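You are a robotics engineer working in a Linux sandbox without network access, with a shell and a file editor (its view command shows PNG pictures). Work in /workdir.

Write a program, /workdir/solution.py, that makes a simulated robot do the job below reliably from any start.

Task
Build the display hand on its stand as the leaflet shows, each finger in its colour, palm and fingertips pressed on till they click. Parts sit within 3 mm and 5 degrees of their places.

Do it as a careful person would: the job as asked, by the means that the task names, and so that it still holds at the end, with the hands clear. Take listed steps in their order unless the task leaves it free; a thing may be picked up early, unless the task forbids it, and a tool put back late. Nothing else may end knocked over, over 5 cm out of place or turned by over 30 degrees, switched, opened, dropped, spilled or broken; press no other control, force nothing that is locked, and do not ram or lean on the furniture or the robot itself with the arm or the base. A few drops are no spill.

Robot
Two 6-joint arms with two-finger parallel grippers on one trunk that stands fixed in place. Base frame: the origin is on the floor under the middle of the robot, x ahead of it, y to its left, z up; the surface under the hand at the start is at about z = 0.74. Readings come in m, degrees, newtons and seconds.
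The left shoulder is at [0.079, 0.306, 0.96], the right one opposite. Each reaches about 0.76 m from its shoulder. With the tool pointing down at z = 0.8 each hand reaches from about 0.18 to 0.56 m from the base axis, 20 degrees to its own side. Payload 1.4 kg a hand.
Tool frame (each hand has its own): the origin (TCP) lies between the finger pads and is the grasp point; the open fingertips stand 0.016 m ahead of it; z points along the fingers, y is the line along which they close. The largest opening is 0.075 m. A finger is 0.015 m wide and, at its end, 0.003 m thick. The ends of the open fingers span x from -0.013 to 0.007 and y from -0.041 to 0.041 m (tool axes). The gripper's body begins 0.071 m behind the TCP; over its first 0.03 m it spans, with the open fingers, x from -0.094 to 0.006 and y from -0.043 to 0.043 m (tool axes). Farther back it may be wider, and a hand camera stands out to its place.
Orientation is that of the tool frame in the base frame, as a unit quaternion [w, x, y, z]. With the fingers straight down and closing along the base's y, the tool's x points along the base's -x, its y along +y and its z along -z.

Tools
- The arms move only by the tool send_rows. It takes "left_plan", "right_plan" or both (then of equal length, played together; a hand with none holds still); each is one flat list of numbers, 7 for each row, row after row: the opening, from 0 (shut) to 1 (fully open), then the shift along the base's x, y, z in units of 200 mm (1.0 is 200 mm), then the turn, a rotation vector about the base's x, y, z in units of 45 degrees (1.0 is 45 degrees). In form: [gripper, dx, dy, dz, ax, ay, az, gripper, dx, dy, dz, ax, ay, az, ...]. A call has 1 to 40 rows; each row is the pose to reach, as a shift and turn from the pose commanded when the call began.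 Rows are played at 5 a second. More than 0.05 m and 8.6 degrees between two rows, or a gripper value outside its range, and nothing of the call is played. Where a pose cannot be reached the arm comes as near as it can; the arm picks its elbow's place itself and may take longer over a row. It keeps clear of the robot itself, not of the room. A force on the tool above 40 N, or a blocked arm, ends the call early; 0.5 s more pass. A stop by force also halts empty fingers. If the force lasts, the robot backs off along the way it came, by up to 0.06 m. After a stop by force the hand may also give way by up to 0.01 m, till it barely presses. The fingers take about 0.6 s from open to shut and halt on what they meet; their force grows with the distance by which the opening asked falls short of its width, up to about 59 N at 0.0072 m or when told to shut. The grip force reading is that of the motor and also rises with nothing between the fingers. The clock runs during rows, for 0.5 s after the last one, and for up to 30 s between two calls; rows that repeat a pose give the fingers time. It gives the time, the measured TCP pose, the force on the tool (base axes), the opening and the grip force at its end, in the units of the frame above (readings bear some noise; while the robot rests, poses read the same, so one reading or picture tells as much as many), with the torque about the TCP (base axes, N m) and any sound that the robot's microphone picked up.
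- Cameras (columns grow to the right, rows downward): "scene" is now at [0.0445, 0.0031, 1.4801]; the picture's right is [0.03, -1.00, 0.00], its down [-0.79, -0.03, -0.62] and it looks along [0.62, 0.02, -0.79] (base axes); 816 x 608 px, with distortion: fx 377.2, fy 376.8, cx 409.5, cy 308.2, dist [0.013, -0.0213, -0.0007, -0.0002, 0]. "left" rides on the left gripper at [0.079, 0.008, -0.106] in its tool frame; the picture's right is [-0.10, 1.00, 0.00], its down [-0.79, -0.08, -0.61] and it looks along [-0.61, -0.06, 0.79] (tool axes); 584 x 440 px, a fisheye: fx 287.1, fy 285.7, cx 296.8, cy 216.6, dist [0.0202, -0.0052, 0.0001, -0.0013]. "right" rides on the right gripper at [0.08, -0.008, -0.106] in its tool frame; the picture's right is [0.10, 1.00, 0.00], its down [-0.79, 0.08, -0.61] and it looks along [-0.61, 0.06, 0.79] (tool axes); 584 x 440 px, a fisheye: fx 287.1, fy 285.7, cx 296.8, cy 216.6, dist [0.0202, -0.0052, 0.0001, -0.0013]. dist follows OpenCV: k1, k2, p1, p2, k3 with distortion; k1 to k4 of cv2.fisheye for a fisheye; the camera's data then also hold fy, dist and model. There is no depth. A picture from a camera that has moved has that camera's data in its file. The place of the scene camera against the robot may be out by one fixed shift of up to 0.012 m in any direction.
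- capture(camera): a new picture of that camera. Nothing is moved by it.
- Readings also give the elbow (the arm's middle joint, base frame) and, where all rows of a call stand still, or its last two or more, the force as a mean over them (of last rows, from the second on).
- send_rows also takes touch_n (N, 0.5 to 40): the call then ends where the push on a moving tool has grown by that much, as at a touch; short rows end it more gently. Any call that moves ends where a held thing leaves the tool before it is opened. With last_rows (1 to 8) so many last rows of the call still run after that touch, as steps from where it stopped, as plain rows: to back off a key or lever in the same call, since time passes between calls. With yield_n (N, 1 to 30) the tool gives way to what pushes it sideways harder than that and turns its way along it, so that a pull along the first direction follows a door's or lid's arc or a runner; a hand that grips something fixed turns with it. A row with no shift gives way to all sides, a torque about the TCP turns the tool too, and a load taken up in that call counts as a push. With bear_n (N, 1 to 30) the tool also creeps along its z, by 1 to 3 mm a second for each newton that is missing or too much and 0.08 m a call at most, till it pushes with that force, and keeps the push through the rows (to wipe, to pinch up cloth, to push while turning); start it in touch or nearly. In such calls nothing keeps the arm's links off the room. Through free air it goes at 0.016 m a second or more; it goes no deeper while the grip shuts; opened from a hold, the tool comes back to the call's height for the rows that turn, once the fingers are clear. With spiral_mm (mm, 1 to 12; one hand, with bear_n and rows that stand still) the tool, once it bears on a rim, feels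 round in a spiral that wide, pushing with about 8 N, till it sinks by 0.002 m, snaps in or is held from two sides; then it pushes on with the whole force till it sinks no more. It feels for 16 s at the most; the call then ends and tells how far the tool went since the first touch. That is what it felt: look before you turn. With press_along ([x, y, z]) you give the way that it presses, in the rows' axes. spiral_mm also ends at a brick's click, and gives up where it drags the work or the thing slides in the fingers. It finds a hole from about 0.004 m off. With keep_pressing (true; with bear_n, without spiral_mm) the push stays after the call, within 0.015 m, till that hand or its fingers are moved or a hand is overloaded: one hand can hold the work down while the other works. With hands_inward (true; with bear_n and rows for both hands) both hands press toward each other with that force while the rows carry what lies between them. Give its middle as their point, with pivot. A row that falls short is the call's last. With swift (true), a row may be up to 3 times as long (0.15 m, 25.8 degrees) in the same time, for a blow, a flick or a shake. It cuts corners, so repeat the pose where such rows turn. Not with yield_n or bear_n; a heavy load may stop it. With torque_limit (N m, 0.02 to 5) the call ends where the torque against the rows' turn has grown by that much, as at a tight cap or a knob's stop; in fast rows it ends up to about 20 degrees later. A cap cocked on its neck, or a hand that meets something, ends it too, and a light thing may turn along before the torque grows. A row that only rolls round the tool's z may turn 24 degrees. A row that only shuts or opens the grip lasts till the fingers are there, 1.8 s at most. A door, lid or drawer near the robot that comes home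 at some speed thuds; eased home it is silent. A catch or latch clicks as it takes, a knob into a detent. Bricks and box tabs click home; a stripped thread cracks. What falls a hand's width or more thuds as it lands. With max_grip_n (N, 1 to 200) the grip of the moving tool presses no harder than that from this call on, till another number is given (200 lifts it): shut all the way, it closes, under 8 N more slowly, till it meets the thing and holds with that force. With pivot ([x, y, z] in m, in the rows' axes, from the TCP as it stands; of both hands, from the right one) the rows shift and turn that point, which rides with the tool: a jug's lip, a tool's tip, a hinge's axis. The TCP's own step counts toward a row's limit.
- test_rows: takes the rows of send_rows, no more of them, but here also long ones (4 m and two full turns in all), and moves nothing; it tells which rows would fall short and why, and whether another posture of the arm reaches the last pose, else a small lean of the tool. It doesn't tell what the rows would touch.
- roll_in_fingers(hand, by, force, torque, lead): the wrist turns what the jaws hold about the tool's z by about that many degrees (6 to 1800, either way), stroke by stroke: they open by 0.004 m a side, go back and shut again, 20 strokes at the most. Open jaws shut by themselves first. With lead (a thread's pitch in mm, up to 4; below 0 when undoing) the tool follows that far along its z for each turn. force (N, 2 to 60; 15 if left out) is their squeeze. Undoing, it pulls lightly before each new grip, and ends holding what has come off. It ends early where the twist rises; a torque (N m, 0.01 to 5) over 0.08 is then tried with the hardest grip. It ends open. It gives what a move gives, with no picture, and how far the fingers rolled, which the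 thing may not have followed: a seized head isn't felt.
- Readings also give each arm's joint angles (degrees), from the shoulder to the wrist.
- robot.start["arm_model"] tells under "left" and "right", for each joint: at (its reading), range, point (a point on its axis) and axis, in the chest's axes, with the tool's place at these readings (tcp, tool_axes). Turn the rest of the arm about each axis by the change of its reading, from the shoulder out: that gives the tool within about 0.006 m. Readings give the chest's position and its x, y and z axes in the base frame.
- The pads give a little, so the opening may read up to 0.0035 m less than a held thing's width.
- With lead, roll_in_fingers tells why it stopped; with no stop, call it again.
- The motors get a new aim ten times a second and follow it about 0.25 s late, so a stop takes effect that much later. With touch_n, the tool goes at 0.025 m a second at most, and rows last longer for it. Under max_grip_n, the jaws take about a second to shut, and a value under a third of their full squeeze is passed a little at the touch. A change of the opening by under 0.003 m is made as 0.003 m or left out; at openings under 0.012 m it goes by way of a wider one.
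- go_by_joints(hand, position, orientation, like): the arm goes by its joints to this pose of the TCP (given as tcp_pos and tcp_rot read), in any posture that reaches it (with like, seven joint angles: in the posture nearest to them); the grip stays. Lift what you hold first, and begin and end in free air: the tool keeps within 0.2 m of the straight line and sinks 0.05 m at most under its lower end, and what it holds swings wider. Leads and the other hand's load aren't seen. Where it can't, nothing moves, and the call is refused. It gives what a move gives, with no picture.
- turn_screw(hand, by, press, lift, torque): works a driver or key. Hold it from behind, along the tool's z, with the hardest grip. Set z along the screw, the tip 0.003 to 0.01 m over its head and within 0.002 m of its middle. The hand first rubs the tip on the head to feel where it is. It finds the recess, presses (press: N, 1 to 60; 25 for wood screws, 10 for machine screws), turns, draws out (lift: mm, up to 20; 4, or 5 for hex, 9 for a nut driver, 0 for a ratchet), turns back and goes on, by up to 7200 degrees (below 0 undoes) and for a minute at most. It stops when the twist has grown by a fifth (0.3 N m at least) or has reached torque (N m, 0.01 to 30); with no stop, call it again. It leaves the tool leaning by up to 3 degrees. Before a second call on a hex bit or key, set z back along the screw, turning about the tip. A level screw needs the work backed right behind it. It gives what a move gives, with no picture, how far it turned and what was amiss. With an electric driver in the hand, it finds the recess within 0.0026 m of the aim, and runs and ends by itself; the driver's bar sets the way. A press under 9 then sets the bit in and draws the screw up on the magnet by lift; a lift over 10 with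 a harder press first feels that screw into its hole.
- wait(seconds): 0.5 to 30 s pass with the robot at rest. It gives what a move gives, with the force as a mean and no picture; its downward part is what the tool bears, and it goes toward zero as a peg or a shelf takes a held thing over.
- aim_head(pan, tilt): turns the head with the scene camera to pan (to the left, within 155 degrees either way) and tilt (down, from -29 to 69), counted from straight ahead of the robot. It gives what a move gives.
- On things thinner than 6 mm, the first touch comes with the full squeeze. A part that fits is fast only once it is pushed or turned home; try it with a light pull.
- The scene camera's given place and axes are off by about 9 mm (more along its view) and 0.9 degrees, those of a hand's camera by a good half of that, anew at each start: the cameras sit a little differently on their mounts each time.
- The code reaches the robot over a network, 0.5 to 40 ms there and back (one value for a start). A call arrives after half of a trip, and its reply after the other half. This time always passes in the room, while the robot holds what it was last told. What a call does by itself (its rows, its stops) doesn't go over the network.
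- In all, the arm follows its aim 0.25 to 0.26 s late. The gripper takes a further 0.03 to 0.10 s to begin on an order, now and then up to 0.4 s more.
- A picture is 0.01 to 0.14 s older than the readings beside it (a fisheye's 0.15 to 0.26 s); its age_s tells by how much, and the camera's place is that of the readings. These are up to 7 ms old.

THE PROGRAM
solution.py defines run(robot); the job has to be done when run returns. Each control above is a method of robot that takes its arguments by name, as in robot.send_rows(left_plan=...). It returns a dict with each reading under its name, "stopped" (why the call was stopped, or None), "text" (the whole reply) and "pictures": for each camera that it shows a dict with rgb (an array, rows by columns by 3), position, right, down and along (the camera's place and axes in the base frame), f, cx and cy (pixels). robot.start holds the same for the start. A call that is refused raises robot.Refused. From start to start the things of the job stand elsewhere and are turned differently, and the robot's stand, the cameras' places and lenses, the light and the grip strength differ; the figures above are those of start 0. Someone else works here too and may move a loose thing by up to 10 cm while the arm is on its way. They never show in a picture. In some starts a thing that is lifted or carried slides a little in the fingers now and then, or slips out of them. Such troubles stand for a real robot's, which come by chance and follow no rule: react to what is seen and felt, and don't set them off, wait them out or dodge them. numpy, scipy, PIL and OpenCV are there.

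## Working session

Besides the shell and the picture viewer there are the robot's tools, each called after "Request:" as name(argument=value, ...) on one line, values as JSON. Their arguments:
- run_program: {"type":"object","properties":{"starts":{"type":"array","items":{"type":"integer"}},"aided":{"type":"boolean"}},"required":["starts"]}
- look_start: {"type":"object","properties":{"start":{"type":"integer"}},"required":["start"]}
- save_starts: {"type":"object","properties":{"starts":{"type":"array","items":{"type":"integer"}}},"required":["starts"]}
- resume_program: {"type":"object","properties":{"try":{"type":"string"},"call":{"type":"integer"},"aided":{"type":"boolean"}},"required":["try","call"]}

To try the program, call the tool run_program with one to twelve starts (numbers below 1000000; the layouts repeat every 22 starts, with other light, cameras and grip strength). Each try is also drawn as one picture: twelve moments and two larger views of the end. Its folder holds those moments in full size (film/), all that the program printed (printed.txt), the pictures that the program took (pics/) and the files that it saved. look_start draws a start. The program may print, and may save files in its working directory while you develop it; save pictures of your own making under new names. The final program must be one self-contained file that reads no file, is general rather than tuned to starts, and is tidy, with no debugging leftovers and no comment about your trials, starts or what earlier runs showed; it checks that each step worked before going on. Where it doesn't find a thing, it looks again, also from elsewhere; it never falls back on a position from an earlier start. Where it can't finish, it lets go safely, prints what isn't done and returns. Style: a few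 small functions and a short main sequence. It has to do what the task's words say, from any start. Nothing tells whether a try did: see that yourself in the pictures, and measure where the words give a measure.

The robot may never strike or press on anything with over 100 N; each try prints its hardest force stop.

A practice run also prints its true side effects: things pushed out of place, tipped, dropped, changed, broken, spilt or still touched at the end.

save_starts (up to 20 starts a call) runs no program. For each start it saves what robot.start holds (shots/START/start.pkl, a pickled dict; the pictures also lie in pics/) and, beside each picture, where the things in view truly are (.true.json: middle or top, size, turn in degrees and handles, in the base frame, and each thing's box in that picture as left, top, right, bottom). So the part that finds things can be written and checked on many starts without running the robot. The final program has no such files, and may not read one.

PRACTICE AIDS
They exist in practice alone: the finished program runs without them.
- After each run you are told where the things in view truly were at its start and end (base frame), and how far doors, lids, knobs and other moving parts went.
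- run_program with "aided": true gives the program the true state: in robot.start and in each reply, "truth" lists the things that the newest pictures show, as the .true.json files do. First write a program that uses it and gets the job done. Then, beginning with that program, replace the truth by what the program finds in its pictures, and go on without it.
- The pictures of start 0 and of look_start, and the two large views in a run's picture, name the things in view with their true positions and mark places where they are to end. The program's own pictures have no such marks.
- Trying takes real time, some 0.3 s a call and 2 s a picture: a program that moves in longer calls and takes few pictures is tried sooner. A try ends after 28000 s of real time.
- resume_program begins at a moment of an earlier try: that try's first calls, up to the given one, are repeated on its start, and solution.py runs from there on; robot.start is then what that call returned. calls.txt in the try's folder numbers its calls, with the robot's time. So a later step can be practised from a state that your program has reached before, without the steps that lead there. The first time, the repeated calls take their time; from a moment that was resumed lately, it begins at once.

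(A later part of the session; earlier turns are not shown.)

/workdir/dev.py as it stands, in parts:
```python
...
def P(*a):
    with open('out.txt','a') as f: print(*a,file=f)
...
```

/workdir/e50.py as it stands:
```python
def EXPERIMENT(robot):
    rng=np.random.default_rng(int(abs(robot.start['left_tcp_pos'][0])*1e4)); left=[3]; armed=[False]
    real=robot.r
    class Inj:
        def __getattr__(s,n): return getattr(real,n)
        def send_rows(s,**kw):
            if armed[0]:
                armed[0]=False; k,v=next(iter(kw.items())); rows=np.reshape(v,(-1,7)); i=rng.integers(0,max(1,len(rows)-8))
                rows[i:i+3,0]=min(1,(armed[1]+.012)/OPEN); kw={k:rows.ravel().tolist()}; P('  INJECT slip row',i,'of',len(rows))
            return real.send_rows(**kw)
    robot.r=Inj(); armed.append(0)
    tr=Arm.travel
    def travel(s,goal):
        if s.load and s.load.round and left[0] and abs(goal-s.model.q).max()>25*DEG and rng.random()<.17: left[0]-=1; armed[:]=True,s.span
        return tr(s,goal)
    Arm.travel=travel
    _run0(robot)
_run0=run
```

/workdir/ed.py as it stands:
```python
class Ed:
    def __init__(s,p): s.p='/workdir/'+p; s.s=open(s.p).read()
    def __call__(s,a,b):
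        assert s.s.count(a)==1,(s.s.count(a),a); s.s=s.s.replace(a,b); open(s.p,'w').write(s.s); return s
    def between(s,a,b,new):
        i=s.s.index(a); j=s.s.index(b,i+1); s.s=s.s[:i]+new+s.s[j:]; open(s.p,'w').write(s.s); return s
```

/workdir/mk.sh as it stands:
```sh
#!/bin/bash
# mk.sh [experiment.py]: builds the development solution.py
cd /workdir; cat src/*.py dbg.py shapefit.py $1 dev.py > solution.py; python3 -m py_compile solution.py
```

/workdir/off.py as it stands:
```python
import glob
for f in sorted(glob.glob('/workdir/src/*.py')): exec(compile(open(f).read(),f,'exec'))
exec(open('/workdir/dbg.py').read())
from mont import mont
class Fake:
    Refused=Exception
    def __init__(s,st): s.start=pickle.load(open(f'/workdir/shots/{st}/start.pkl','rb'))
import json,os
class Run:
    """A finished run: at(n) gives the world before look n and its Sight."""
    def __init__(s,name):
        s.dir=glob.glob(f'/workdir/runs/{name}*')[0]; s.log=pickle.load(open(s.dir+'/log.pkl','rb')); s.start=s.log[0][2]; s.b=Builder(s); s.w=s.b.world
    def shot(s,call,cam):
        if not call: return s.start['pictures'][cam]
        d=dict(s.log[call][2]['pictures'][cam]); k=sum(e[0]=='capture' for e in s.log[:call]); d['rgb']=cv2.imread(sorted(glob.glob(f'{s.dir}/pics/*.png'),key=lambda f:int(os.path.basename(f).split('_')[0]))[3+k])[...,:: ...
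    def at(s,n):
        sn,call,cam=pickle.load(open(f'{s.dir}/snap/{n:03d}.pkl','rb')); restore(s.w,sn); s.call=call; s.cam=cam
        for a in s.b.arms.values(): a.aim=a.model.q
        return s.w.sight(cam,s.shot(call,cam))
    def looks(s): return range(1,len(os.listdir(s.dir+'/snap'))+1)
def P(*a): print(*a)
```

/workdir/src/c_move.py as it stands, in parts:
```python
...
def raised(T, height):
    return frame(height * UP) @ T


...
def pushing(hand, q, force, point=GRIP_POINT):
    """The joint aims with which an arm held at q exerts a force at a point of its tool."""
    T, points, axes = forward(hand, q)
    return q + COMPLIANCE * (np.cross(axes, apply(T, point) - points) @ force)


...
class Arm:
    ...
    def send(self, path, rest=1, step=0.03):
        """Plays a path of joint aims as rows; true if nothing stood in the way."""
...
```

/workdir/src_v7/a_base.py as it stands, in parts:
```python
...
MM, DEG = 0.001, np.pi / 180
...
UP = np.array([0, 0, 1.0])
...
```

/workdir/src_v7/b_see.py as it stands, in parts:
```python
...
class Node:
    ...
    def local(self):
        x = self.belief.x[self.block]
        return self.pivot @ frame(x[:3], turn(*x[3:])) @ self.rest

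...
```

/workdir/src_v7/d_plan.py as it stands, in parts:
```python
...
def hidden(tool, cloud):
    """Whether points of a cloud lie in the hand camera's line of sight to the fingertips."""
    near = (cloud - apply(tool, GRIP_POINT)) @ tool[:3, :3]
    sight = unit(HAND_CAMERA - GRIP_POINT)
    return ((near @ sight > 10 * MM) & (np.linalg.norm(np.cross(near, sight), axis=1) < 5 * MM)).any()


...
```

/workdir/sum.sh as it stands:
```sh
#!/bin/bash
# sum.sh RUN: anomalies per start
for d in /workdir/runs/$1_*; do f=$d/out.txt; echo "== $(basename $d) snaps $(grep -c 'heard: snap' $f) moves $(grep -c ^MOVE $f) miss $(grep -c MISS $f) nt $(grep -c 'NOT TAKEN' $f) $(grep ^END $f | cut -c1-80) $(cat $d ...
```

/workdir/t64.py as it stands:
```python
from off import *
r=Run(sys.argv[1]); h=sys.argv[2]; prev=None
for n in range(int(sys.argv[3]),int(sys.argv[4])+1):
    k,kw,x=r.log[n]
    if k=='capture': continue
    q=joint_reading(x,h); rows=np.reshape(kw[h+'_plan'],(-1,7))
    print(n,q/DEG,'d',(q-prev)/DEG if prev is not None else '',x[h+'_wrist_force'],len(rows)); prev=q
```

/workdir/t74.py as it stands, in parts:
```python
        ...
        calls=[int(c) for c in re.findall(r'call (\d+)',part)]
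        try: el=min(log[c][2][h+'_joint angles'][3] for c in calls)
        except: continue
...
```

```bash
cd /workdir && sed -i "s/try: el=min(log\[c\]\[2\]\[h+'_joint angles'\]\[3\] for c in calls)/try: el=min(log[c][2][h+'_joint angles'][3] for c in range(calls[0]-1,calls[-1]) if log[c][0]=='send_rows')/" t74.py && OMP_NUM_THREADS=1 python3 t74.py
```

```text
0 30 tip 2 with miss 1 misses 3 nudges 2.0 unseated 1
0 30 palm 1 with miss 0 misses 0 nudges 2.0 unseated 0
0 30 other 1 with miss 0 misses 0 nudges 2.0 unseated 0
30 35 palm 2 with miss 0 misses 0 nudges 1.0 unseated 0
30 35 other 2 with miss 0 misses 0 nudges 2.0 unseated 0
35 40 palm 1 with miss 0 misses 0 nudges 2.0 unseated 0
35 40 other 23 with miss 0 misses 0 nudges 1.9 unseated 0
40 45 tip 3 with miss 0 misses 0 nudges 1.7 unseated 0
40 45 palm 4 with miss 0 misses 0 nudges 1.5 unseated 0
40 45 other 23 with miss 0 misses 0 nudges 1.9 unseated 0
45 55 tip 11 with miss 0 misses 0 nudges 1.6 unseated 0
45 55 palm 23 with miss 3 misses 5 nudges 1.7 unseated 1
45 55 other 162 with miss 1 misses 1 nudges 1.5 unseated 0
55 70 tip 31 with miss 0 misses 0 nudges 1.5 unseated 0
55 70 palm 9 with miss 4 misses 13 nudges 2.2 unseated 1
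55 70 other 157 with miss 0 misses 0 nudges 1.5 unseated 0
70 180 tip 221 with miss 4 misses 9 nudges 1.5 unseated 1
70 180 palm 17 with miss 4 misses 4 nudges 1.8 unseated 0
70 180 other 230 with miss 0 misses 0 nudges 1.6 unseated 0
(25.5, False, True, 0, 2, True, '036_start63', 'palm r40 seat 0 cost 1.1 0.6')
(26.3, True, False, 3, 4, False, '041_start72', 'fingertip 1 r60 seat 12 cost')
(28.2, True, False, 0, 0, True, '034_start28', 'fingertip 2 r60 seat 12 cost')
(29.7, False, False, 0, 2, True, '035_start40', 'short purple segment l40 sea')
(32.6, False, True, 0, 0, True, '034_start33', 'palm r40 seat 0 cost 0.3 0.4')
(33.0, False, True, 0, 2, True, '037_start55', 'palm r40 seat 0 cost 0.4 0.5')
(33.6, False, False, 0, 2, True, '037_start50', 'short green segment r40 seat')
(34.8, False, False, 0, 2, True, '041_start72', 'short green segment r40 seat')
(35.2, False, False, 0, 1, True, '035_start16', 'long purple segment l20 seat')
(35.7, False, False, 0, 0, True, '034_start19', 'cuff l0 seat 0 cost 0.1 0.4 ')
(35.7, False, False, 0, 0, True, '034_start28', 'short green segment r40 seat')
(36.3, False, False, 0, 3, True, '037_start78', 'short purple segment l30 sea')
(36.4, False, False, 0, 3, True, '041_start71', 'short green segment l20 seat')
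(36.6, False, False, 0, 4, True, '036_start82', 'long purple segment l20 seat')
(37.5, False, False, 0, 2, True, '035_start34', 'short purple segment l30 sea')
(37.6, False, False, 0, 0, True, '034_start32', 'short red segment l30 seat -')
(38.2, False, False, 0, 2, True, '035_start40', 'long green segment l30 seat ')
(38.2, False, False, 0, 2, True, '036_start56', 'short purple segment l30 sea')
(38.3, False, False, 0, 2, True, '036_start65', 'short green segment r40 seat')
(38.4, False, False, 0, 0, True, '034_start16', 'long purple segment l20 seat')
(38.5, False, False, 0, 3, True, '037_start45', 'short purple segment l20 sea')
(38.7, False, False, 0, 3, True, '035_start35', 'short purple segment l40 sea')
```

```bash
cd /workdir && python3 - <<'E'
from ed import Ed
e=Ed('src/d_plan.py')
e('''                    cost += 8 * height + tilt + 0.3 * bool(hold.skew) + hidden(raised(tool, place.rise - 13 * MM), cloud)
''','''                    cost += 8 * height + tilt + 0.3 * bool(hold.skew) + hidden(raised(tool, place.rise - 13 * MM), cloud)
                    cost += bool(place.push) * max(38 - min(low[2], high[2]) / DEG, 0) / 4  # a straight elbow pushes poorly
''')
e=Ed('src/c_move.py')
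e('''        self.send([pushing(self.hand, q, -f * UP) for f in (0.9 * force, force, 0.97 * force, 1.5)], 0, 0.025)
''','''        if q is not None:
            self.send([pushing(self.hand, q, -f * UP) for f in (0.9 * force, force, 0.97 * force, 1.5)], 0, 0.025)
''')
e=Ed('src/b_see.py')
e('''    def lies(self):
''','''    def gap(self):
        """How far a fitted part shows above its seat."""
        return self.local()[2, 3] - self.pivot[2, 3]

    def lies(self):
''')
e=Ed('src/e_job.py')
e("elif thing.local()[2, 3] > target[2, 3] + 3 * MM:","elif thing.gap() > 3 * MM:")
e("[0.4, 0.4, 2 if felt else 6, 0.5,","[0.4, 0.4, 6 if seat.clicks and not felt else 2, 0.5,")
e("if fits.get(part, 0) < 0.45]","if fits.get(part, 0) < 0.45 or part.gap() < -4 * MM]")
e('''            part.lost = False
        return all''','''            part.lost = False
            if part.parent:
                print(f"The {part.name} went onto its pin but doesn't show in the pictures.")
        return all''')
E
grep -h "seen" runs/03[4-7]*/out.txt | grep -c UNSEEN; grep -h "UNSEEN" runs/03[4-7]*/out.txt; grep -h SEATED runs/03[4-7]*/out.txt | sed 's/.*\[//; s/\].*//' | awk '{print $3}' | sort -g | sed -n '1,3p;$p'; cat > t75.py <<'E'
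import glob,re,numpy as np
nom=np.array([14,38,52,35,69,100,105,101,94,69,109,118,120,127]); out=[]
for f in glob.glob('runs/03[4-7]*/out.txt'):
    for l in open(f):
        if l.startswith('  seen'):
            z=np.array(re.search(r'z \[(.*?)\]',l)[1].split(),float); fit=np.array(re.search(r'fit \[(.*?)\]',l)[1].split(),float)
            for a,b in zip(z,fit): out.append((a-nom[abs(a-nom).argmin()],a,b))
out=np.array(sorted(out)); print(out[:4],out[-6:],len(out))
E
python3 t75.py
```

```text
0
  UNSEEN ['palm'] z [52.] fit [0]
  UNSEEN ['cuff'] z [13.78] fit [0]
-1.12
-1.04
-1.03
2.55
[[ -1.06  36.94   0.75]
 [ -0.98 119.02   0.92]
 [ -0.98 119.02   0.96]
 [ -0.94 119.06   0.93]] [[  1.3   53.3    0.62]
 [  1.33 121.33   0.83]
 [  1.34  53.34   0.77]
 [  1.45  53.45   0.57]
 [  1.47 110.47   0.89]
 [  1.48 110.48   0.82]] 795
```

```bash
cd /workdir && python3 - <<'E'
from ed import Ed
e=Ed('e50.py')
e("kw={k:rows.ravel().tolist()}; P('  INJECT slip row',i,'of',len(rows))","rows[i:]=rows[i]; rows[i+3:,0]=0; kw={k:rows[:i+6].ravel().tolist()}; P('  INJECT slip row',i,'of',len(rows))\n                r=real.send_rows(**kw); r['stopped']='slip'; return r")
e("i=rng.integers(0,max(1,len(rows)-8))","i=rng.integers(0,max(1,len(rows)-6))")
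e("left=[3]","left=[2]")
e("<.17","<.13")
E
./mk.sh e50.py
```

```text
(no output)
```

Request:
run_program(starts=[72,74,75,76,77,79,80,81], aided=true)

```text
start 72: the program ran to its end; ended at 1134 s after 550 calls; force stops 1, the hardest at 40 N; side effects: none; picture: runs/042_start72/film.png
truly, at the start (base frame, m): hand stand middle [0.493, 0.051, 0.777], turned 136.0 degrees; cuff middle [0.448, 0.212, 0.752], turned 66.0 degrees; wrist ring middle [0.336, -0.036, 0.747], turned 174.0 degrees; long finger segment middle [0.3, -0.228, 0.757], turned 94.0 degrees; long finger segment middle [0.351, -0.114, 0.755], turned -161.0 degrees; short finger segment middle [0.399, 0.298, 0.749], turned 156.0 degrees; long finger segment middle [0.527, -0.313, 0.758], turned 173.0 degrees; short finger segment middle [0.384, 0.4, 0.751], turned 86.0 degrees; long finger segment middle [0.556, 0.346, 0.756], turned -24.0 degrees; short finger segment middle [0.613, -0.061, 0.749], turned -94.0 degrees; long finger segment middle [0.479, -0.116, 0.752], turned -136.0 degrees; short finger segment middle [0.278, 0.037, 0.747], turned -178.0 degrees; palm middle [0.555, -0.124, 0.809], turned -82.0 degrees; fingertip middle [0.335, 0.075, 0.749], turned -103.0 degrees; fingertip middle [0.453, -0.203, 0.749], turned -15.0 degrees; fingertip middle [0.342, 0.275, 0.749], turned 38.0 degrees
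truly, at the end (base frame, m): hand stand middle [0.493, 0.051, 0.777], turned 136.0 degrees; cuff middle [0.493, 0.052, 0.766], turned 37.0 degrees; wrist ring middle [0.493, 0.051, 0.785], turned -49.0 degrees; long finger segment middle [0.448, 0.093, 0.846], turned 139.0 degrees; long finger segment middle [0.467, 0.076, 0.878], turned -122.0 degrees; short finger segment middle [0.466, 0.076, 0.903], turned 114.0 degrees; long finger segment middle [0.484, 0.059, 0.881], turned -174.0 degrees; short finger segment middle [0.484, 0.059, 0.91], turned 18.0 degrees; long finger segment middle [0.501, 0.043, 0.879], turned -69.0 degrees; short finger segment middle [0.501, 0.043, 0.904], turned -33.0 degrees; long finger segment middle [0.519, 0.026, 0.875], turned -137.0 degrees; short finger segment middle [0.519, 0.026, 0.895], turned -156.0 degrees; palm middle [0.484, 0.06, 0.862], turned -44.0 degrees; fingertip middle [0.467, 0.076, 0.922], turned 136.0 degrees; fingertip middle [0.519, 0.026, 0.913], turned -87.0 degrees; fingertip middle [0.448, 0.094, 0.873], turned 136.0 degrees

start 74: the program ran to its end; ended at 1063 s after 520 calls; force stops 0; side effects: none; picture: runs/042_start74/film.png
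truly, at the start (base frame, m): hand stand middle [0.352, -0.143, 0.777], turned -115.0 degrees; cuff middle [0.44, 0.143, 0.752], turned 167.0 degrees; wrist ring middle [0.299, -0.309, 0.747], turned 169.0 degrees; long finger segment middle [0.333, 0.259, 0.757], turned -110.0 degrees; long finger segment middle [0.655, -0.141, 0.755], turned 20.0 degrees; short finger segment middle [0.434, 0.268, 0.749], turned -1.0 degrees; long finger segment middle [0.33, 0.045, 0.758], turned 64.0 degrees; short finger segment middle [0.535, 0.207, 0.751], turned -100.0 degrees; long finger segment middle [0.322, 0.169, 0.756], turned -85.0 degrees; short finger segment middle [0.489, -0.311, 0.749], turned -97.0 degrees; long finger segment middle [0.236, -0.098, 0.752], turned -52.0 degrees; short finger segment middle [0.338, 0.334, 0.747], turned -37.0 degrees; palm middle [0.491, -0.169, 0.809], turned -83.0 degrees; fingertip middle [0.453, -0.007, 0.749], turned -55.0 degrees; fingertip middle [0.427, -0.303, 0.749], turned 72.0 degrees; fingertip middle [0.421, 0.309, 0.749], turned 75.0 degrees
truly, at the end (base frame, m): hand stand middle [0.352, -0.143, 0.777], turned -115.0 degrees; cuff middle [0.352, -0.143, 0.766], turned 143.0 degrees; wrist ring middle [0.352, -0.143, 0.785], turned -156.0 degrees; long finger segment middle [0.378, -0.088, 0.846], turned -169.0 degrees; long finger segment middle [0.368, -0.11, 0.878], turned 11.0 degrees; short finger segment middle [0.367, -0.111, 0.903], turned -85.0 degrees; long finger segment middle [0.358, -0.132, 0.881], turned 71.0 degrees; short finger segment middle [0.358, -0.133, 0.909], turned -155.0 degrees; long finger segment middle [0.347, -0.154, 0.879], turned -111.0 degrees; short finger segment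 middle [0.347, -0.154, 0.904], turned -32.0 degrees; long finger segment middle [0.337, -0.176, 0.875], turned 171.0 degrees; short finger segment middle [0.337, -0.176, 0.895], turned -123.0 degrees; palm middle [0.358, -0.132, 0.862], turned -115.0 degrees; fingertip middle [0.347, -0.154, 0.924], turned -102.0 degrees; fingertip middle [0.337, -0.176, 0.913], turned -100.0 degrees; fingertip middle [0.368, -0.111, 0.922], turned 110.0 degrees

start 75: the program ran to its end; ended at 934 s after 455 calls; force stops 0; side effects: none; picture: runs/042_start75/film.png
truly, at the start (base frame, m): hand stand middle [0.388, 0.265, 0.777], turned 94.0 degrees; cuff middle [0.397, 0.121, 0.752], turned -104.0 degrees; wrist ring middle [0.31, -0.087, 0.747], turned -65.0 degrees; long finger segment middle [0.592, 0.397, 0.757], turned 62.0 degrees; long finger segment middle [0.561, -0.168, 0.755], turned 108.0 degrees; short finger segment middle [0.409, 0.507, 0.749], turned 36.0 degrees; long finger segment middle [0.551, -0.102, 0.758], turned 93.0 degrees; short finger segment middle [0.546, 0.322, 0.751], turned 59.0 degrees; long finger segment middle [0.623, 0.23, 0.756], turned -166.0 degrees; short finger segment middle [0.448, -0.121, 0.749], turned -61.0 degrees; long finger segment middle [0.319, 0.002, 0.752], turned 15.0 degrees; short finger segment middle [0.246, 0.364, 0.747], turned 81.0 degrees; palm middle [0.548, 0.076, 0.809], turned -97.0 degrees; fingertip middle [0.302, 0.144, 0.749], turned 156.0 degrees; fingertip middle [0.314, -0.165, 0.749], turned 48.0 degrees; fingertip middle [0.487, 0.494, 0.749], turned -8.0 degrees
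truly, at the end (base frame, m): hand stand middle [0.388, 0.265, 0.777], turned 94.0 degrees; cuff middle [0.388, 0.264, 0.766], turned -96.0 degrees; wrist ring middle [0.388, 0.264, 0.785], turned -60.0 degrees; long finger segment middle [0.384, 0.326, 0.846], turned -11.0 degrees; long finger segment middle [0.385, 0.3, 0.878], turned -159.0 degrees; short finger segment middle [0.385, 0.3, 0.903], turned 117.0 degrees; long finger segment middle [0.387, 0.276, 0.881], turned 98.0 degrees; short finger segment middle [0.387, 0.276, 0.91], turned 24.0 degrees; long finger segment middle [0.388, 0.253, 0.879], turned -117.0 degrees; short finger segment middle [0.388, 0.253, 0.904], turned -79.0 degrees; long finger segment middle [0.39, 0.228, 0.875], turned 7.0 degrees; short finger segment middle [0.39, 0.228, 0.895], turned -74.0 degrees; palm middle [0.387, 0.277, 0.862], turned -86.0 degrees; fingertip middle [0.389, 0.253, 0.924], turned -91.0 degrees; fingertip middle [0.39, 0.229, 0.913], turned -116.0 degrees; fingertip middle [0.387, 0.277, 0.931], turned -71.0 degrees

start 76: the program ran to its end; ended at 1564 s after 764 calls; force stops 0; side effects: none; picture: runs/042_start76/film.png
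truly, at the start (base frame, m): hand stand middle [0.468, -0.011, 0.777], turned 16.0 degrees; cuff middle [0.598, 0.429, 0.752], turned 179.0 degrees; wrist ring middle [0.564, 0.167, 0.747], turned 39.0 degrees; long finger segment middle [0.443, 0.57, 0.757], turned 80.0 degrees; long finger segment middle [0.657, -0.127, 0.755], turned -89.0 degrees; short finger segment middle [0.53, 0.307, 0.749], turned 76.0 degrees; long finger segment middle [0.438, 0.133, 0.758], turned 160.0 degrees; short finger segment middle [0.358, 0.462, 0.751], turned 145.0 degrees; long finger segment middle [0.422, 0.436, 0.756], turned -11.0 degrees; short finger segment middle [0.286, 0.098, 0.749], turned 114.0 degrees; long finger segment middle [0.679, 0.029, 0.752], turned -161.0 degrees; short finger segment middle [0.422, 0.365, 0.747], turned 153.0 degrees; palm middle [0.6, -0.073, 0.809], turned -96.0 degrees; fingertip middle [0.363, 0.19, 0.749], turned 100.0 degrees; fingertip middle [0.451, 0.179, 0.749], turned 23.0 degrees; fingertip middle [0.401, 0.487, 0.749], turned 164.0 degrees
truly, at the end (base frame, m): hand stand middle [0.468, -0.011, 0.777], turned 16.0 degrees; cuff middle [0.468, -0.011, 0.766], turned 118.0 degrees; wrist ring middle [0.468, -0.012, 0.785], turned -9.0 degrees; long finger segment middle [0.528, 0.005, 0.846], turned -35.0 degrees; long finger segment middle [0.503, -0.002, 0.878], turned -134.0 degrees; short finger segment middle [0.503, -0.002, 0.903], turned 23.0 degrees; long finger segment middle [0.48, -0.008, 0.881], turned 145.0 degrees; short finger segment middle [0.48, -0.008, 0.91], turned 70.0 degrees; long finger segment middle [0.457, -0.015, 0.879], turned -51.0 degrees; short finger segment middle [0.457, -0.014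, 0.904], turned 89.0 degrees; long finger segment middle [0.434, -0.021, 0.875], turned -150.0 degrees; short finger segment middle [0.434, -0.021, 0.895], turned 154.0 degrees; palm middle [0.48, -0.008, 0.862], turned -164.0 degrees; fingertip middle [0.503, -0.001, 0.923], turned -166.0 degrees; fingertip middle [0.48, -0.008, 0.931], turned -148.0 degrees; fingertip middle [0.527, 0.005, 0.874], turned 131.0 degrees

start 77: the program ran to its end; ended at 1017 s after 518 calls; force stops 0; side effects: none; picture: runs/042_start77/film.png
truly, at the start (base frame, m): hand stand middle [0.389, 0.22, 0.777], turned -98.0 degrees; cuff middle [0.569, 0.234, 0.752], turned 6.0 degrees; wrist ring middle [0.373, -0.126, 0.747], turned 110.0 degrees; long finger segment middle [0.505, 0.05, 0.757], turned -94.0 degrees; long finger segment middle [0.233, -0.324, 0.755], turned -29.0 degrees; short finger segment middle [0.311, -0.006, 0.749], turned 89.0 degrees; long finger segment middle [0.542, -0.078, 0.758], turned -144.0 degrees; short finger segment middle [0.302, 0.477, 0.751], turned -155.0 degrees; long finger segment middle [0.257, 0.173, 0.756], turned 85.0 degrees; short finger segment middle [0.385, -0.029, 0.749], turned -141.0 degrees; long finger segment middle [0.264, 0.029, 0.752], turned -178.0 degrees; short finger segment middle [0.562, 0.025, 0.747], turned 123.0 degrees; palm middle [0.597, -0.163, 0.809], turned -85.0 degrees; fingertip middle [0.219, 0.113, 0.749], turned -160.0 degrees; fingertip middle [0.509, -0.217, 0.749], turned 83.0 degrees; fingertip middle [0.498, 0.194, 0.749], turned 116.0 degrees
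truly, at the end (base frame, m): hand stand middle [0.389, 0.22, 0.777], turned -98.0 degrees; cuff middle [0.389, 0.22, 0.766], turned 99.0 degrees; wrist ring middle [0.388, 0.22, 0.785], turned 58.0 degrees; long finger segment middle [0.397, 0.281, 0.846], turned -86.0 degrees; long finger segment middle [0.394, 0.256, 0.878], turned 43.0 degrees; short finger segment middle [0.394, 0.256, 0.903], turned -161.0 degrees; long finger segment middle [0.391, 0.232, 0.881], turned -168.0 degrees; short finger segment middle [0.39, 0.232, 0.91], turned 129.0 degrees; long finger segment middle [0.387, 0.209, 0.879], turned -163.0 degrees; short finger segment middle [0.388, 0.208, 0.904], turned 158.0 degrees; long finger segment middle [0.383, 0.185, 0.875], turned -172.0 degrees; short finger segment middle [0.383, 0.185, 0.895], turned 60.0 degrees; palm middle [0.391, 0.233, 0.862], turned -98.0 degrees; fingertip middle [0.387, 0.208, 0.924], turned 44.0 degrees; fingertip middle [0.391, 0.232, 0.931], turned 21.0 degrees; fingertip middle [0.394, 0.256, 0.922], turned 116.0 degrees

start 79: the program ran to its end; ended at 983 s after 490 calls; force stops 0; side effects: none; picture: runs/042_start79/film.png
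truly, at the start (base frame, m): hand stand middle [0.412, -0.108, 0.777], turned -97.0 degrees; cuff middle [0.435, 0.155, 0.752], turned 37.0 degrees; wrist ring middle [0.528, -0.046, 0.747], turned 8.0 degrees; long finger segment middle [0.526, 0.186, 0.757], turned -138.0 degrees; long finger segment middle [0.277, -0.071, 0.755], turned 152.0 degrees; short finger segment middle [0.521, 0.039, 0.749], turned -107.0 degrees; long finger segment middle [0.466, -0.377, 0.758], turned 32.0 degrees; short finger segment middle [0.376, 0.352, 0.751], turned 76.0 degrees; long finger segment middle [0.526, 0.268, 0.756], turned 80.0 degrees; short finger segment middle [0.453, -0.308, 0.749], turned -109.0 degrees; long finger segment middle [0.566, 0.012, 0.752], turned 102.0 degrees; short finger segment middle [0.426, 0.3, 0.747], turned -59.0 degrees; palm middle [0.672, -0.194, 0.809], turned -121.0 degrees; fingertip middle [0.624, 0.086, 0.749], turned 133.0 degrees; fingertip middle [0.363, -0.225, 0.749], turned 136.0 degrees; fingertip middle [0.303, 0.265, 0.749], turned 109.0 degrees
truly, at the end (base frame, m): hand stand middle [0.412, -0.107, 0.777], turned -96.0 degrees; cuff middle [0.412, -0.108, 0.766], turned 17.0 degrees; wrist ring middle [0.412, -0.108, 0.785], turned -103.0 degrees; long finger segment middle [0.418, -0.046, 0.846], turned 172.0 degrees; long finger segment middle [0.415, -0.072, 0.878], turned 118.0 degrees; short finger segment middle [0.416, -0.071, 0.903], turned -53.0 degrees; long finger segment middle [0.413, -0.095, 0.881], turned 103.0 degrees; short finger segment middle [0.413, -0.095, 0.91], turned 62.0 degrees; long finger segment middle [0.41, -0.12, 0.879], turned 70.0 degrees; short finger segment middle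 [0.41, -0.119, 0.904], turned -40.0 degrees; long finger segment middle [0.408, -0.143, 0.875], turned 96.0 degrees; short finger segment middle [0.408, -0.143, 0.895], turned -127.0 degrees; palm middle [0.413, -0.095, 0.862], turned -96.0 degrees; fingertip middle [0.411, -0.119, 0.924], turned -7.0 degrees; fingertip middle [0.413, -0.096, 0.931], turned -42.0 degrees; fingertip middle [0.416, -0.072, 0.922], turned 129.0 degrees

start 80: the program ran to its end; ended at 1148 s after 531 calls; force stops 0; side effects: none; picture: runs/042_start80/film.png
truly, at the start (base frame, m): hand stand middle [0.519, 0.026, 0.777], turned -62.0 degrees; cuff middle [0.426, 0.491, 0.752], turned -55.0 degrees; wrist ring middle [0.671, -0.07, 0.747], turned -73.0 degrees; long finger segment middle [0.383, -0.076, 0.757], turned -33.0 degrees; long finger segment middle [0.424, -0.177, 0.755], turned -166.0 degrees; short finger segment middle [0.496, 0.337, 0.749], turned -90.0 degrees; long finger segment middle [0.384, 0.039, 0.758], turned -78.0 degrees; short finger segment middle [0.582, 0.269, 0.751], turned 47.0 degrees; long finger segment middle [0.441, 0.238, 0.756], turned 83.0 degrees; short finger segment middle [0.443, -0.293, 0.749], turned 163.0 degrees; long finger segment middle [0.663, -0.003, 0.752], turned -54.0 degrees; short finger segment middle [0.519, 0.197, 0.747], turned -109.0 degrees; palm middle [0.646, -0.176, 0.809], turned -102.0 degrees; fingertip middle [0.395, 0.13, 0.749], turned -171.0 degrees; fingertip middle [0.357, -0.15, 0.749], turned -57.0 degrees; fingertip middle [0.548, 0.385, 0.749], turned -115.0 degrees
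truly, at the end (base frame, m): hand stand middle [0.519, 0.026, 0.777], turned -62.0 degrees; cuff middle [0.519, 0.026, 0.766], turned -118.0 degrees; wrist ring middle [0.519, 0.026, 0.785], turned -73.0 degrees; long finger segment middle [0.49, 0.081, 0.846], turned -20.0 degrees; long finger segment middle [0.503, 0.058, 0.878], turned -152.0 degrees; short finger segment middle [0.503, 0.058, 0.903], turned -149.0 degrees; long finger segment middle [0.513, 0.037, 0.881], turned -72.0 degrees; short finger segment middle [0.513, 0.037, 0.91], turned 12.0 degrees; long finger segment middle [0.525, 0.016, 0.879], turned 34.0 degrees; short finger segment middle [0.525, 0.016, 0.904], turned -104.0 degrees; long finger segment middle [0.536, -0.006, 0.875], turned -89.0 degrees; short finger segment middle [0.536, -0.005, 0.895], turned -160.0 degrees; palm middle [0.513, 0.037, 0.862], turned -62.0 degrees; fingertip middle [0.514, 0.037, 0.931], turned 27.0 degrees; fingertip middle [0.502, 0.058, 0.922], turned 161.0 degrees; fingertip middle [0.525, 0.015, 0.924], turned 120.0 degrees

start 81: the program ran to its end; ended at 1328 s after 661 calls; force stops 0; side effects: none; picture: runs/042_start81/film.png
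truly, at the start (base frame, m): hand stand middle [0.341, -0.108, 0.777], turned 96.0 degrees; cuff middle [0.562, 0.071, 0.752], turned -9.0 degrees; wrist ring middle [0.379, -0.464, 0.747], turned -75.0 degrees; long finger segment middle [0.415, 0.343, 0.757], turned 121.0 degrees; long finger segment middle [0.536, -0.106, 0.755], turned -67.0 degrees; short finger segment middle [0.625, 0.248, 0.749], turned 124.0 degrees; long finger segment middle [0.445, -0.339, 0.758], turned -101.0 degrees; short finger segment middle [0.333, 0.277, 0.751], turned 179.0 degrees; long finger segment middle [0.432, 0.227, 0.756], turned 146.0 degrees; short finger segment middle [0.549, -0.205, 0.749], turned 103.0 degrees; long finger segment middle [0.587, -0.097, 0.752], turned -57.0 degrees; short finger segment middle [0.464, -0.094, 0.747], turned -54.0 degrees; palm middle [0.715, -0.144, 0.809], turned -88.0 degrees; fingertip middle [0.538, -0.054, 0.749], turned -19.0 degrees; fingertip middle [0.53, -0.162, 0.749], turned 169.0 degrees; fingertip middle [0.392, 0.115, 0.749], turned -36.0 degrees
truly, at the end (base frame, m): hand stand middle [0.341, -0.108, 0.777], turned 96.0 degrees; cuff middle [0.341, -0.108, 0.766], turned -30.0 degrees; wrist ring middle [0.341, -0.108, 0.785], turned -7.0 degrees; long finger segment middle [0.334, -0.047, 0.846], turned 35.0 degrees; long finger segment middle [0.337, -0.073, 0.878], turned -32.0 degrees; short finger segment middle [0.337, -0.072, 0.903], turned 54.0 degrees; long finger segment middle [0.34, -0.096, 0.881], turned -9.0 degrees; short finger segment middle [0.34, -0.096, 0.91], turned 159.0 degrees; long finger segment middle [0.343, -0.12, 0.879], turned 76.0 degrees; short finger segment middle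 [0.342, -0.12, 0.904], turned 180.0 degrees; long finger segment middle [0.344, -0.144, 0.875], turned 12.0 degrees; short finger segment middle [0.345, -0.144, 0.895], turned 0.0 degrees; palm middle [0.339, -0.096, 0.862], turned -84.0 degrees; fingertip middle [0.34, -0.096, 0.931], turned 81.0 degrees; fingertip middle [0.342, -0.12, 0.925], turned -84.0 degrees; fingertip middle [0.334, -0.047, 0.873], turned 96.0 degrees
```

```bash
cd /workdir && cat src/*.py > solution.py; ./sum.sh 042
```

```text
== 042_start72 snaps 6 moves 22 miss 1 nt 2 END [] 
 wrist ring l0 seat 0 | ! 62 slip []
 long red segment l30 seat | ! 159 slip []
 fingertip 2 r60 seat 12 | click False pushes 9:11.9,17:15.0
 fingertip 2 r60 seat 12 | MISS (0, 0) [-0.89 2.82 15.02] [-3.9, -1.3, -0.5]
 fingertip 2 r60 seat 12 | ! 499 stopped in row 7 (right hand): the force on the tool passed its limit at 40 N (the readings are from after the stop); the commanded pose is now the measured 
== 042_start74 snaps 6 moves 23 miss 0 nt 2 END [] 
 long orange segment l30 seat | ! 157 slip ['heard: thud']
 long red segment r40 seat | ! 198 slip ['heard: thud, thud']
== 042_start75 snaps 6 moves 20 miss 0 nt 0 END [] 
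 long red segment l50 seat | ! 123 slip ['heard: thud']
 short red segment l0 seat | ! 212 slip ['heard: thud']
== 042_start76 snaps 6 moves 24 miss 12 nt 4 END [] 
 palm r40 seat 0 cost | MISS (0, 0) [ 1.8 0.76 33.85] [5.8, 2.5, 4.3]
 palm r40 seat 0 cost | MISS (0, 0) [ 3.18 1.08 34.18] [-3.1, -1.6, 1.5]
 palm r40 seat 0 cost | MISS (0, 2.5) [ 2.5 3.29 33.66] [5.7, 1.8, 3.7]
 palm r40 seat 0 cost | MISS (0, -2.5) [ 0.3 -2.19 31.65] [2.1, 1.4, 3.4]
 palm r40 seat 0 cost | MISS (2.5, 0) [ 2.89 2.54 31.12] [-5.5, -3.4, -0.5]
 palm r40 seat 0 cost | MISS (-2.5, 0) [-4.38 0.32 29.96] [1.1, -0.2, 3.3]
 long red segment r40 seat | MISS (0, 0) [-0.6 0.28 61.25] [-4.3, -4.0, -1.1]
 long red segment r40 seat | MISS (0, 0) [ 0.15 0.01 63.96] [-0.3, -0.7, -0.4]
 long red segment r40 seat | MISS (0, 2.5) [ 0.28 2.93 67.16] [-0.7, -0.1, -1.2]
 long red segment r40 seat | MISS (0, -2.5) [-0.45 -2.07 66.17] [-2.8, -1.5, -1.2]
 long red segment r40 seat | MISS (2.5, 0) [ 3.35 0.64 65.85] [0.1, 0.8, 0.2]
 long red segment r40 seat | MISS (-2.5, 0) [-2.63 0.48 63.04] [1.3, -0.2, 0.6]
 fingertip 3 l60 seat -12 | ! 667 None ['the left forearm leant on something, up to 6 N']
 fingertip 3 l60 seat -12 | ! 694 None ['the left forearm leant on something, up to 6 N']
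 fingertip 3 l60 seat -12 | ! 696 None ['the left forearm leant on something, up to 8 N']
 fingertip 3 l60 seat -12 | ! 700 None ['the left forearm leant on something, up to 6 N']
 fingertip 3 l60 seat -12 | ! 702 None ['the left forearm leant on something, up to 5 N']
 fingertip 3 l60 seat -12 | ! 703 None ['the left forearm leant on something, up to 4 N']
 fingertip 3 l60 seat -12 | ! 708 None ['the left forearm leant on something, up to 6 N']
== 042_start77 snaps 6 moves 22 miss 0 nt 1 END [] 
 palm r40 seat 0 cost | ! 120 stopped in row 13 (right hand): the arm was blocked; the commanded pose is now the measured one ['heard: snap']
 fingertip 1 r70 seat 12 | ! 414 slip []
 fingertip 5 l0 seat 12 | ! 444 slip ['heard: thud']
== 042_start79 snaps 6 moves 21 miss 0 nt 0 END [] 
 fingertip 1 r-90 stop[ 0.33 | ! 28 slip []
 long green segment l40 seat | ! 180 slip ['heard: thud']
== 042_start80 snaps 6 moves 24 miss 0 nt 2 END [] 
 long purple segment l40 seat | ! 276 slip []
 short green segment r40 seat | ! 338 slip ['heard: thud']
== 042_start81 snaps 6 moves 23 miss 0 nt 0 END [] 
 long red segment r20 seat | ! 162 slip ['heard: thud']
```

```bash
cd /workdir && f=runs/042_start76/out.txt; grep -n "^MOVE" $f | cut -c1-120; n=$(grep -n "^MOVE long red segment r40" $f | head -1| cut -d: -f1); sed -n "$n,+26p" $f | cut -c1-130;  n=$(grep -n "^MOVE fingertip 3 l60" $f | head -1| cut -d: -f1); sed -n "$n,+16p" $f | cut -c1-130; OMP_NUM_THREADS=1 python3 t64.py 042_start76 left 664 672;  OMP_NUM_THREADS=1 python3 t64.py 042_start76 left 692 712; grep -n "^MOVE fingertip" runs/042_start72/out.txt
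```

```text
10:MOVE cuff l30 seat 0 cost 0.5 0.1 h 7 from [0.61 0.43] call 20
28:MOVE wrist ring l20 seat 0 cost 0.4 0.4 h 0 from [0.57 0.17] call 46
46:MOVE palm r40 seat 0 cost 0.2 0.3 h 0 from [ 0.61 -0.08] call 69
126:MOVE palm r30 seat 0 cost 0.4 0.2 h 0 from [ 0.61 -0.08] call 175
152:MOVE long orange segment l50 seat -62 cost 0.2 0.5 h 22 from [0.45 0.58] call 211
169:MOVE long red segment r40 seat -36 cost 0.1 0.4 h 0 from [ 0.67 -0.12] call 234
174:MOVE long red segment r40 seat -36 cost 0.2 0.4 h 0 from [ 0.71 -0.18] call 238
179:MOVE long red segment r50 seat -36 cost 0.2 0.4 h 7 from [ 0.72 -0.19] call 240
184:MOVE long red segment r40 seat -36 cost 0.1 0.4 h 0 from [ 0.71 -0.2 ] call 242
189:MOVE long red segment r40 seat -36 cost 0.2 0.4 h 0 from [ 0.72 -0.19] call 244
232:MOVE long red segment r50 seat -36 cost 0.2 0.5 h 7 from [ 0.71 -0.2 ] call 291
251:MOVE long yellow segment r30 seat -12 cost 0.1 0.2 h 15 from [0.45 0.14] call 322
267:MOVE long green segment l30 seat 12 cost 0.1 0.2 h 15 from [0.43 0.44] call 345
284:MOVE long purple segment l50 seat 36 cost 0.4 0.3 h 0 from [0.69 0.03] call 367
303:MOVE short red segment l30 seat -36 cost 0.5 0.4 h 14 from [0.54 0.31] call 393
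317:MOVE short yellow segment l30 seat -12 cost 0.1 0.2 h 15 from [0.37 0.47] call 411
333:MOVE short green segment r20 seat 12 cost 0.2 0.1 h 14 from [0.3 0.1] call 431
351:MOVE short purple segment l20 seat 36 cost 0.4 0.4 h 8 from [0.43 0.37] call 455
371:MOVE fingertip 4 l80 seat 36 cost 0.4 0.7 h 0 from [0.33 0.22] call 480
392:MOVE fingertip 5 l60 seat -36 cost 0.9 0.5 h 0 from [0.37 0.19] call 504
410:MOVE fingertip 2 r70 seat 12 cost 0.9 0.6 h 0 from [ 0.52 -0.2 ] call 525
431:MOVE fingertip 3 l90 stop[0.34 0.23]lying cost 0.3 4.1 h 0 from [0.46 0.18] call 552
441:MOVE fingertip 3 l60 seat -12 cost 0.7 0.6 h 0 from [0.35 0.23] call 566
566:MOVE fingertip 1 l-60 seat -62 cost 0.8 1.2 h 0 from [0.35 0.04] call 728
MOVE long red segment r40 seat -36 cost 0.1 0.4 h 0 from [ 0.67 -0.12] call 234
  look 85 call 238 r 2 min 0.73 d 2.2 0.30
  NOT TAKEN width 0.0048
  NOW long red segment [ 0.71 -0.18  0.76] [0. 0. 1.] 
   true long red segment [ 709. -195.  755.] yaw -94.0 tilt 0 z [740. 771.] | est-true [ 5.9  10.02  0.48] tilt 0.0
MOVE long red segment r40 seat -36 cost 0.2 0.4 h 0 from [ 0.71 -0.18] call 238
  look 86 call 240 r 2 min 0.90 d 1.5 0.17
  NOT TAKEN width 0.0048
  NOW long red segment [ 0.72 -0.19  0.76] [0. 0. 1.] 
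   true long red segment [ 709. -195.  755.] yaw -94.0 tilt 0 z [740. 771.] | est-true [10.59  3.05  0.47] tilt 0.0
MOVE long red segment r50 seat -36 cost 0.2 0.4 h 7 from [ 0.72 -0.19] call 240
  look 87 call 242 r 2 min 0.23 d 0.9 0.12
  NOT TAKEN width 0.0048
  NOW long red segment [ 0.71 -0.2   0.76] [0. 0. 1.] 
   true long red segment [ 709. -195.  755.] yaw -94.0 tilt 0 z [740. 771.] | est-true [ 1.36 -0.7   0.49] tilt 0.0
MOVE long red segment r40 seat -36 cost 0.1 0.4 h 0 from [ 0.71 -0.2 ] call 242
  look 88 call 244 r 2 min 0.72 d 1.4 0.25
  NOT TAKEN width 0.0048
  NOW long red segment [ 0.72 -0.19  0.76] [0. 0. 1.] 
   true long red segment [ 709. -195.  755.] yaw -94.0 tilt 0 z [740. 771.] | est-true [7.17 0.65 0.48] tilt 0.0
MOVE long red segment r40 seat -36 cost 0.2 0.4 h 0 from [ 0.72 -0.19] call 244
  look 89 call 246 r 2 min 0.80 d 0.4 0.10
  look 90 call 248 r 2 min 0.69 d 1.1 0.29
   nudge [3.09 4.91 2.76 1.64 1.13] rot 0.9
  look 91 call 255 r 2 min 0.68 d 0.9 0.16 held 0.68 d[-0.9  -0.07  0.19] [ 0.09 -0.88 -0.08]
  took width 0.0185
  look 92 call 257 r 5 min 0.70 d 0.8 0.12 held 0.70 d[-0.13  0.02  0.28] [-0.    0.03 -0.06]
MOVE fingertip 3 l60 seat -12 cost 0.7 0.6 h 0 from [0.35 0.23] call 566
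  look 198 call 568 l 1 min 0.86 d 0.8 0.14
  look 199 call 570 l 1 min 0.75 d 0.3 0.01
   nudge [2.62 1.74 3.47 1.58 1.11] rot 2.7
  look 200 call 577 l 1 min 0.88 d 0.0 0.00 held 0.88 d[ 0.09 -0.01  0.4 ] [ 0.11  0.52 -0.13]
  took width 0.016
  look 201 call 579 l 4 min 0.56 d 0.8 0.18 held 0.56 d[ 0.16 -0.01 -0.09] [-0.04 -0.22  0.05]
  look 202 call 581 l 4 min 0.55 d 0.7 0.12 held 0.55 d[0.02 0.03 0.01] [-0.01 -0.05  0.04]
  look 203 call 582 s 0 min 0.00 d 0.0 0.00 held 0.00 d[0. 0. 0.] [0. 0. 0.]
   nudge [1.96 1.27 1.18 0.89] rot 1.0
  look 204 call 586 l 4 min 0.53 d 0.1 0.01 held 0.53 d[-0.07  0.02  0.09] [-0.07 -0.31  0.04]
  look 205 call 587 s 0 min 0.00 d 0.0 0.00 held 0.00 d[0. 0. 0.] [0. 0. 0.]
   nudge [0.69] rot 0.7
   dip [-0.11  0.25 -1.  ]
   wiggle [ 0.13  0.55 -2.49]
  ! 591 None ['heard: snap']
   click True pushes 9:5.2,17:0.6
665 [-30.12  56.    73.99  69.28  30.51  32.6 ] d  [-5.7, 2.5, 0.5] 20
667 [-29.9   59.23  72.6   67.38  31.09  32.8 ] d [ 0.23  3.23 -1.38 -1.9   0.58  0.2 ] [-2.0, 1.5, 2.3] 3
668 [-22.96  72.    47.99  82.98  28.18  40.51] d [  6.94  12.77 -24.62  15.6   -2.91   7.7 ] [-1.2, 0.8, -0.5] 16
669 [-23.    67.76  46.03  87.56  27.6   40.49] d [-0.04 -4.24 -1.96  4.58 -0.58 -0.01] [0.0, 0.5, -0.5] 11
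671 [74.62 -5.35 99.9  64.95 -0.31 -0.1 ] d [ 97.62 -73.11  53.87 -22.61 -27.91 -40.59] [0.1, 2.1, 1.2] 24
692 [-24.08  37.43  96.43  61.31  32.69 113.9 ] d  [-3.4, 0.5, 0.9] 6
694 [-30.19  55.05  73.82  69.68  31.39  29.2 ] d [ -6.11  17.63 -22.61   8.37  -1.3  -84.69] [-4.5, 2.5, 1.2] 17
696 [-30.09  58.19  74.43  65.14  32.69  28.9 ] d [ 0.1   3.14  0.61 -4.55  1.31 -0.31] [0.1, -0.5, 2.0] 4
697 [-22.88  68.19  55.62  77.53  29.09  36.9 ] d [  7.21  10.   -18.81  12.39  -3.6    8.  ] [-2.5, 0.8, 1.1] 16
698 [-22.79  64.44  52.64  84.62  28.99  37.5 ] d [ 0.09 -3.75 -2.98  7.09 -0.1   0.6 ] [0.3, 0.0, 0.0] 11
700 [-29.99  56.83  70.2   70.78  31.19  31.3 ] d [ -7.2   -7.61  17.55 -13.84   2.2   -6.2 ] [0.5, 1.0, 1.2] 6
702 [-29.94  58.72  71.08  66.36  31.21  31.6 ] d [ 0.05  1.89  0.88 -4.41  0.02  0.3 ] [0.1, 1.7, 2.8] 4
703 [-23.18  71.87  48.3   82.52  28.6   39.5 ] d [  6.76  13.15 -22.78  16.15  -2.62   7.9 ] [-2.6, 1.0, 1.9] 16
704 [-23.14  67.79  46.1   88.    28.32  39.5 ] d [ 0.04 -4.08 -2.2   5.49 -0.28 -0.  ] [-0.3, -0.1, -0.8] 11
706 [-29.92  57.07  71.29  70.21  31.01  32.1 ] d [ -6.78 -10.71  25.2  -17.8    2.7   -7.4 ] [0.8, 1.5, 1.9] 6
708 [-29.91  59.3   71.43  66.93  31.6   31.5 ] d [ 0.01  2.23  0.14 -3.28  0.59 -0.6 ] [-2.7, 2.5, 1.5] 3
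709 [-23.2   71.58  48.91  82.13  28.6   39.4 ] d [  6.72  12.27 -22.52  15.2   -3.     7.9 ] [-1.9, 0.6, 0.5] 16
710 [-23.09  67.04  47.64  87.62  28.39  39.5 ] d [ 0.1  -4.54 -1.27  5.49 -0.21  0.1 ] [-0.5, 0.2, -0.7] 11
712 [75.31 -5.54 99.96 64.99 -0.    0.4 ] d [ 98.4  -72.58  52.32 -22.63 -28.39 -39.1 ] [0.5, 2.5, 2.0] 24
255:MOVE fingertip 5 l70 seat -62 cost 0.6 0.6 h 0 from [0.33 0.29] call 344
277:MOVE fingertip 3 r80 seat 36 cost 0.4 0.9 h 0 from [ 0.44 -0.19] call 372
298:MOVE fingertip 1 l70 seat -36 cost 0.6 0.5 h 0 from [0.32 0.09] call 402
320:MOVE fingertip 2 r60 seat 12 cost 0.8 3.9 h 0 from [ 0.4  -0.23] call 434
364:MOVE fingertip 4 l90/270 stop[0.44 0.31]lying cost 0.7 4.4 h 0 from [ 0.27 -0.11] call 500
374:MOVE fingertip 4 l60 seat -12 cost 0.8 0.5 h 0 from [0.44 0.3 ] call 521Traceback (most recent call last):
  File "/workdir/t64.py", line 6, in <module>
    q=joint_reading(x,h); rows=np.reshape(kw[h+'_plan'],(-1,7))
                                          ~~^^^^^^^^^^^
KeyError: 'left_plan'
```

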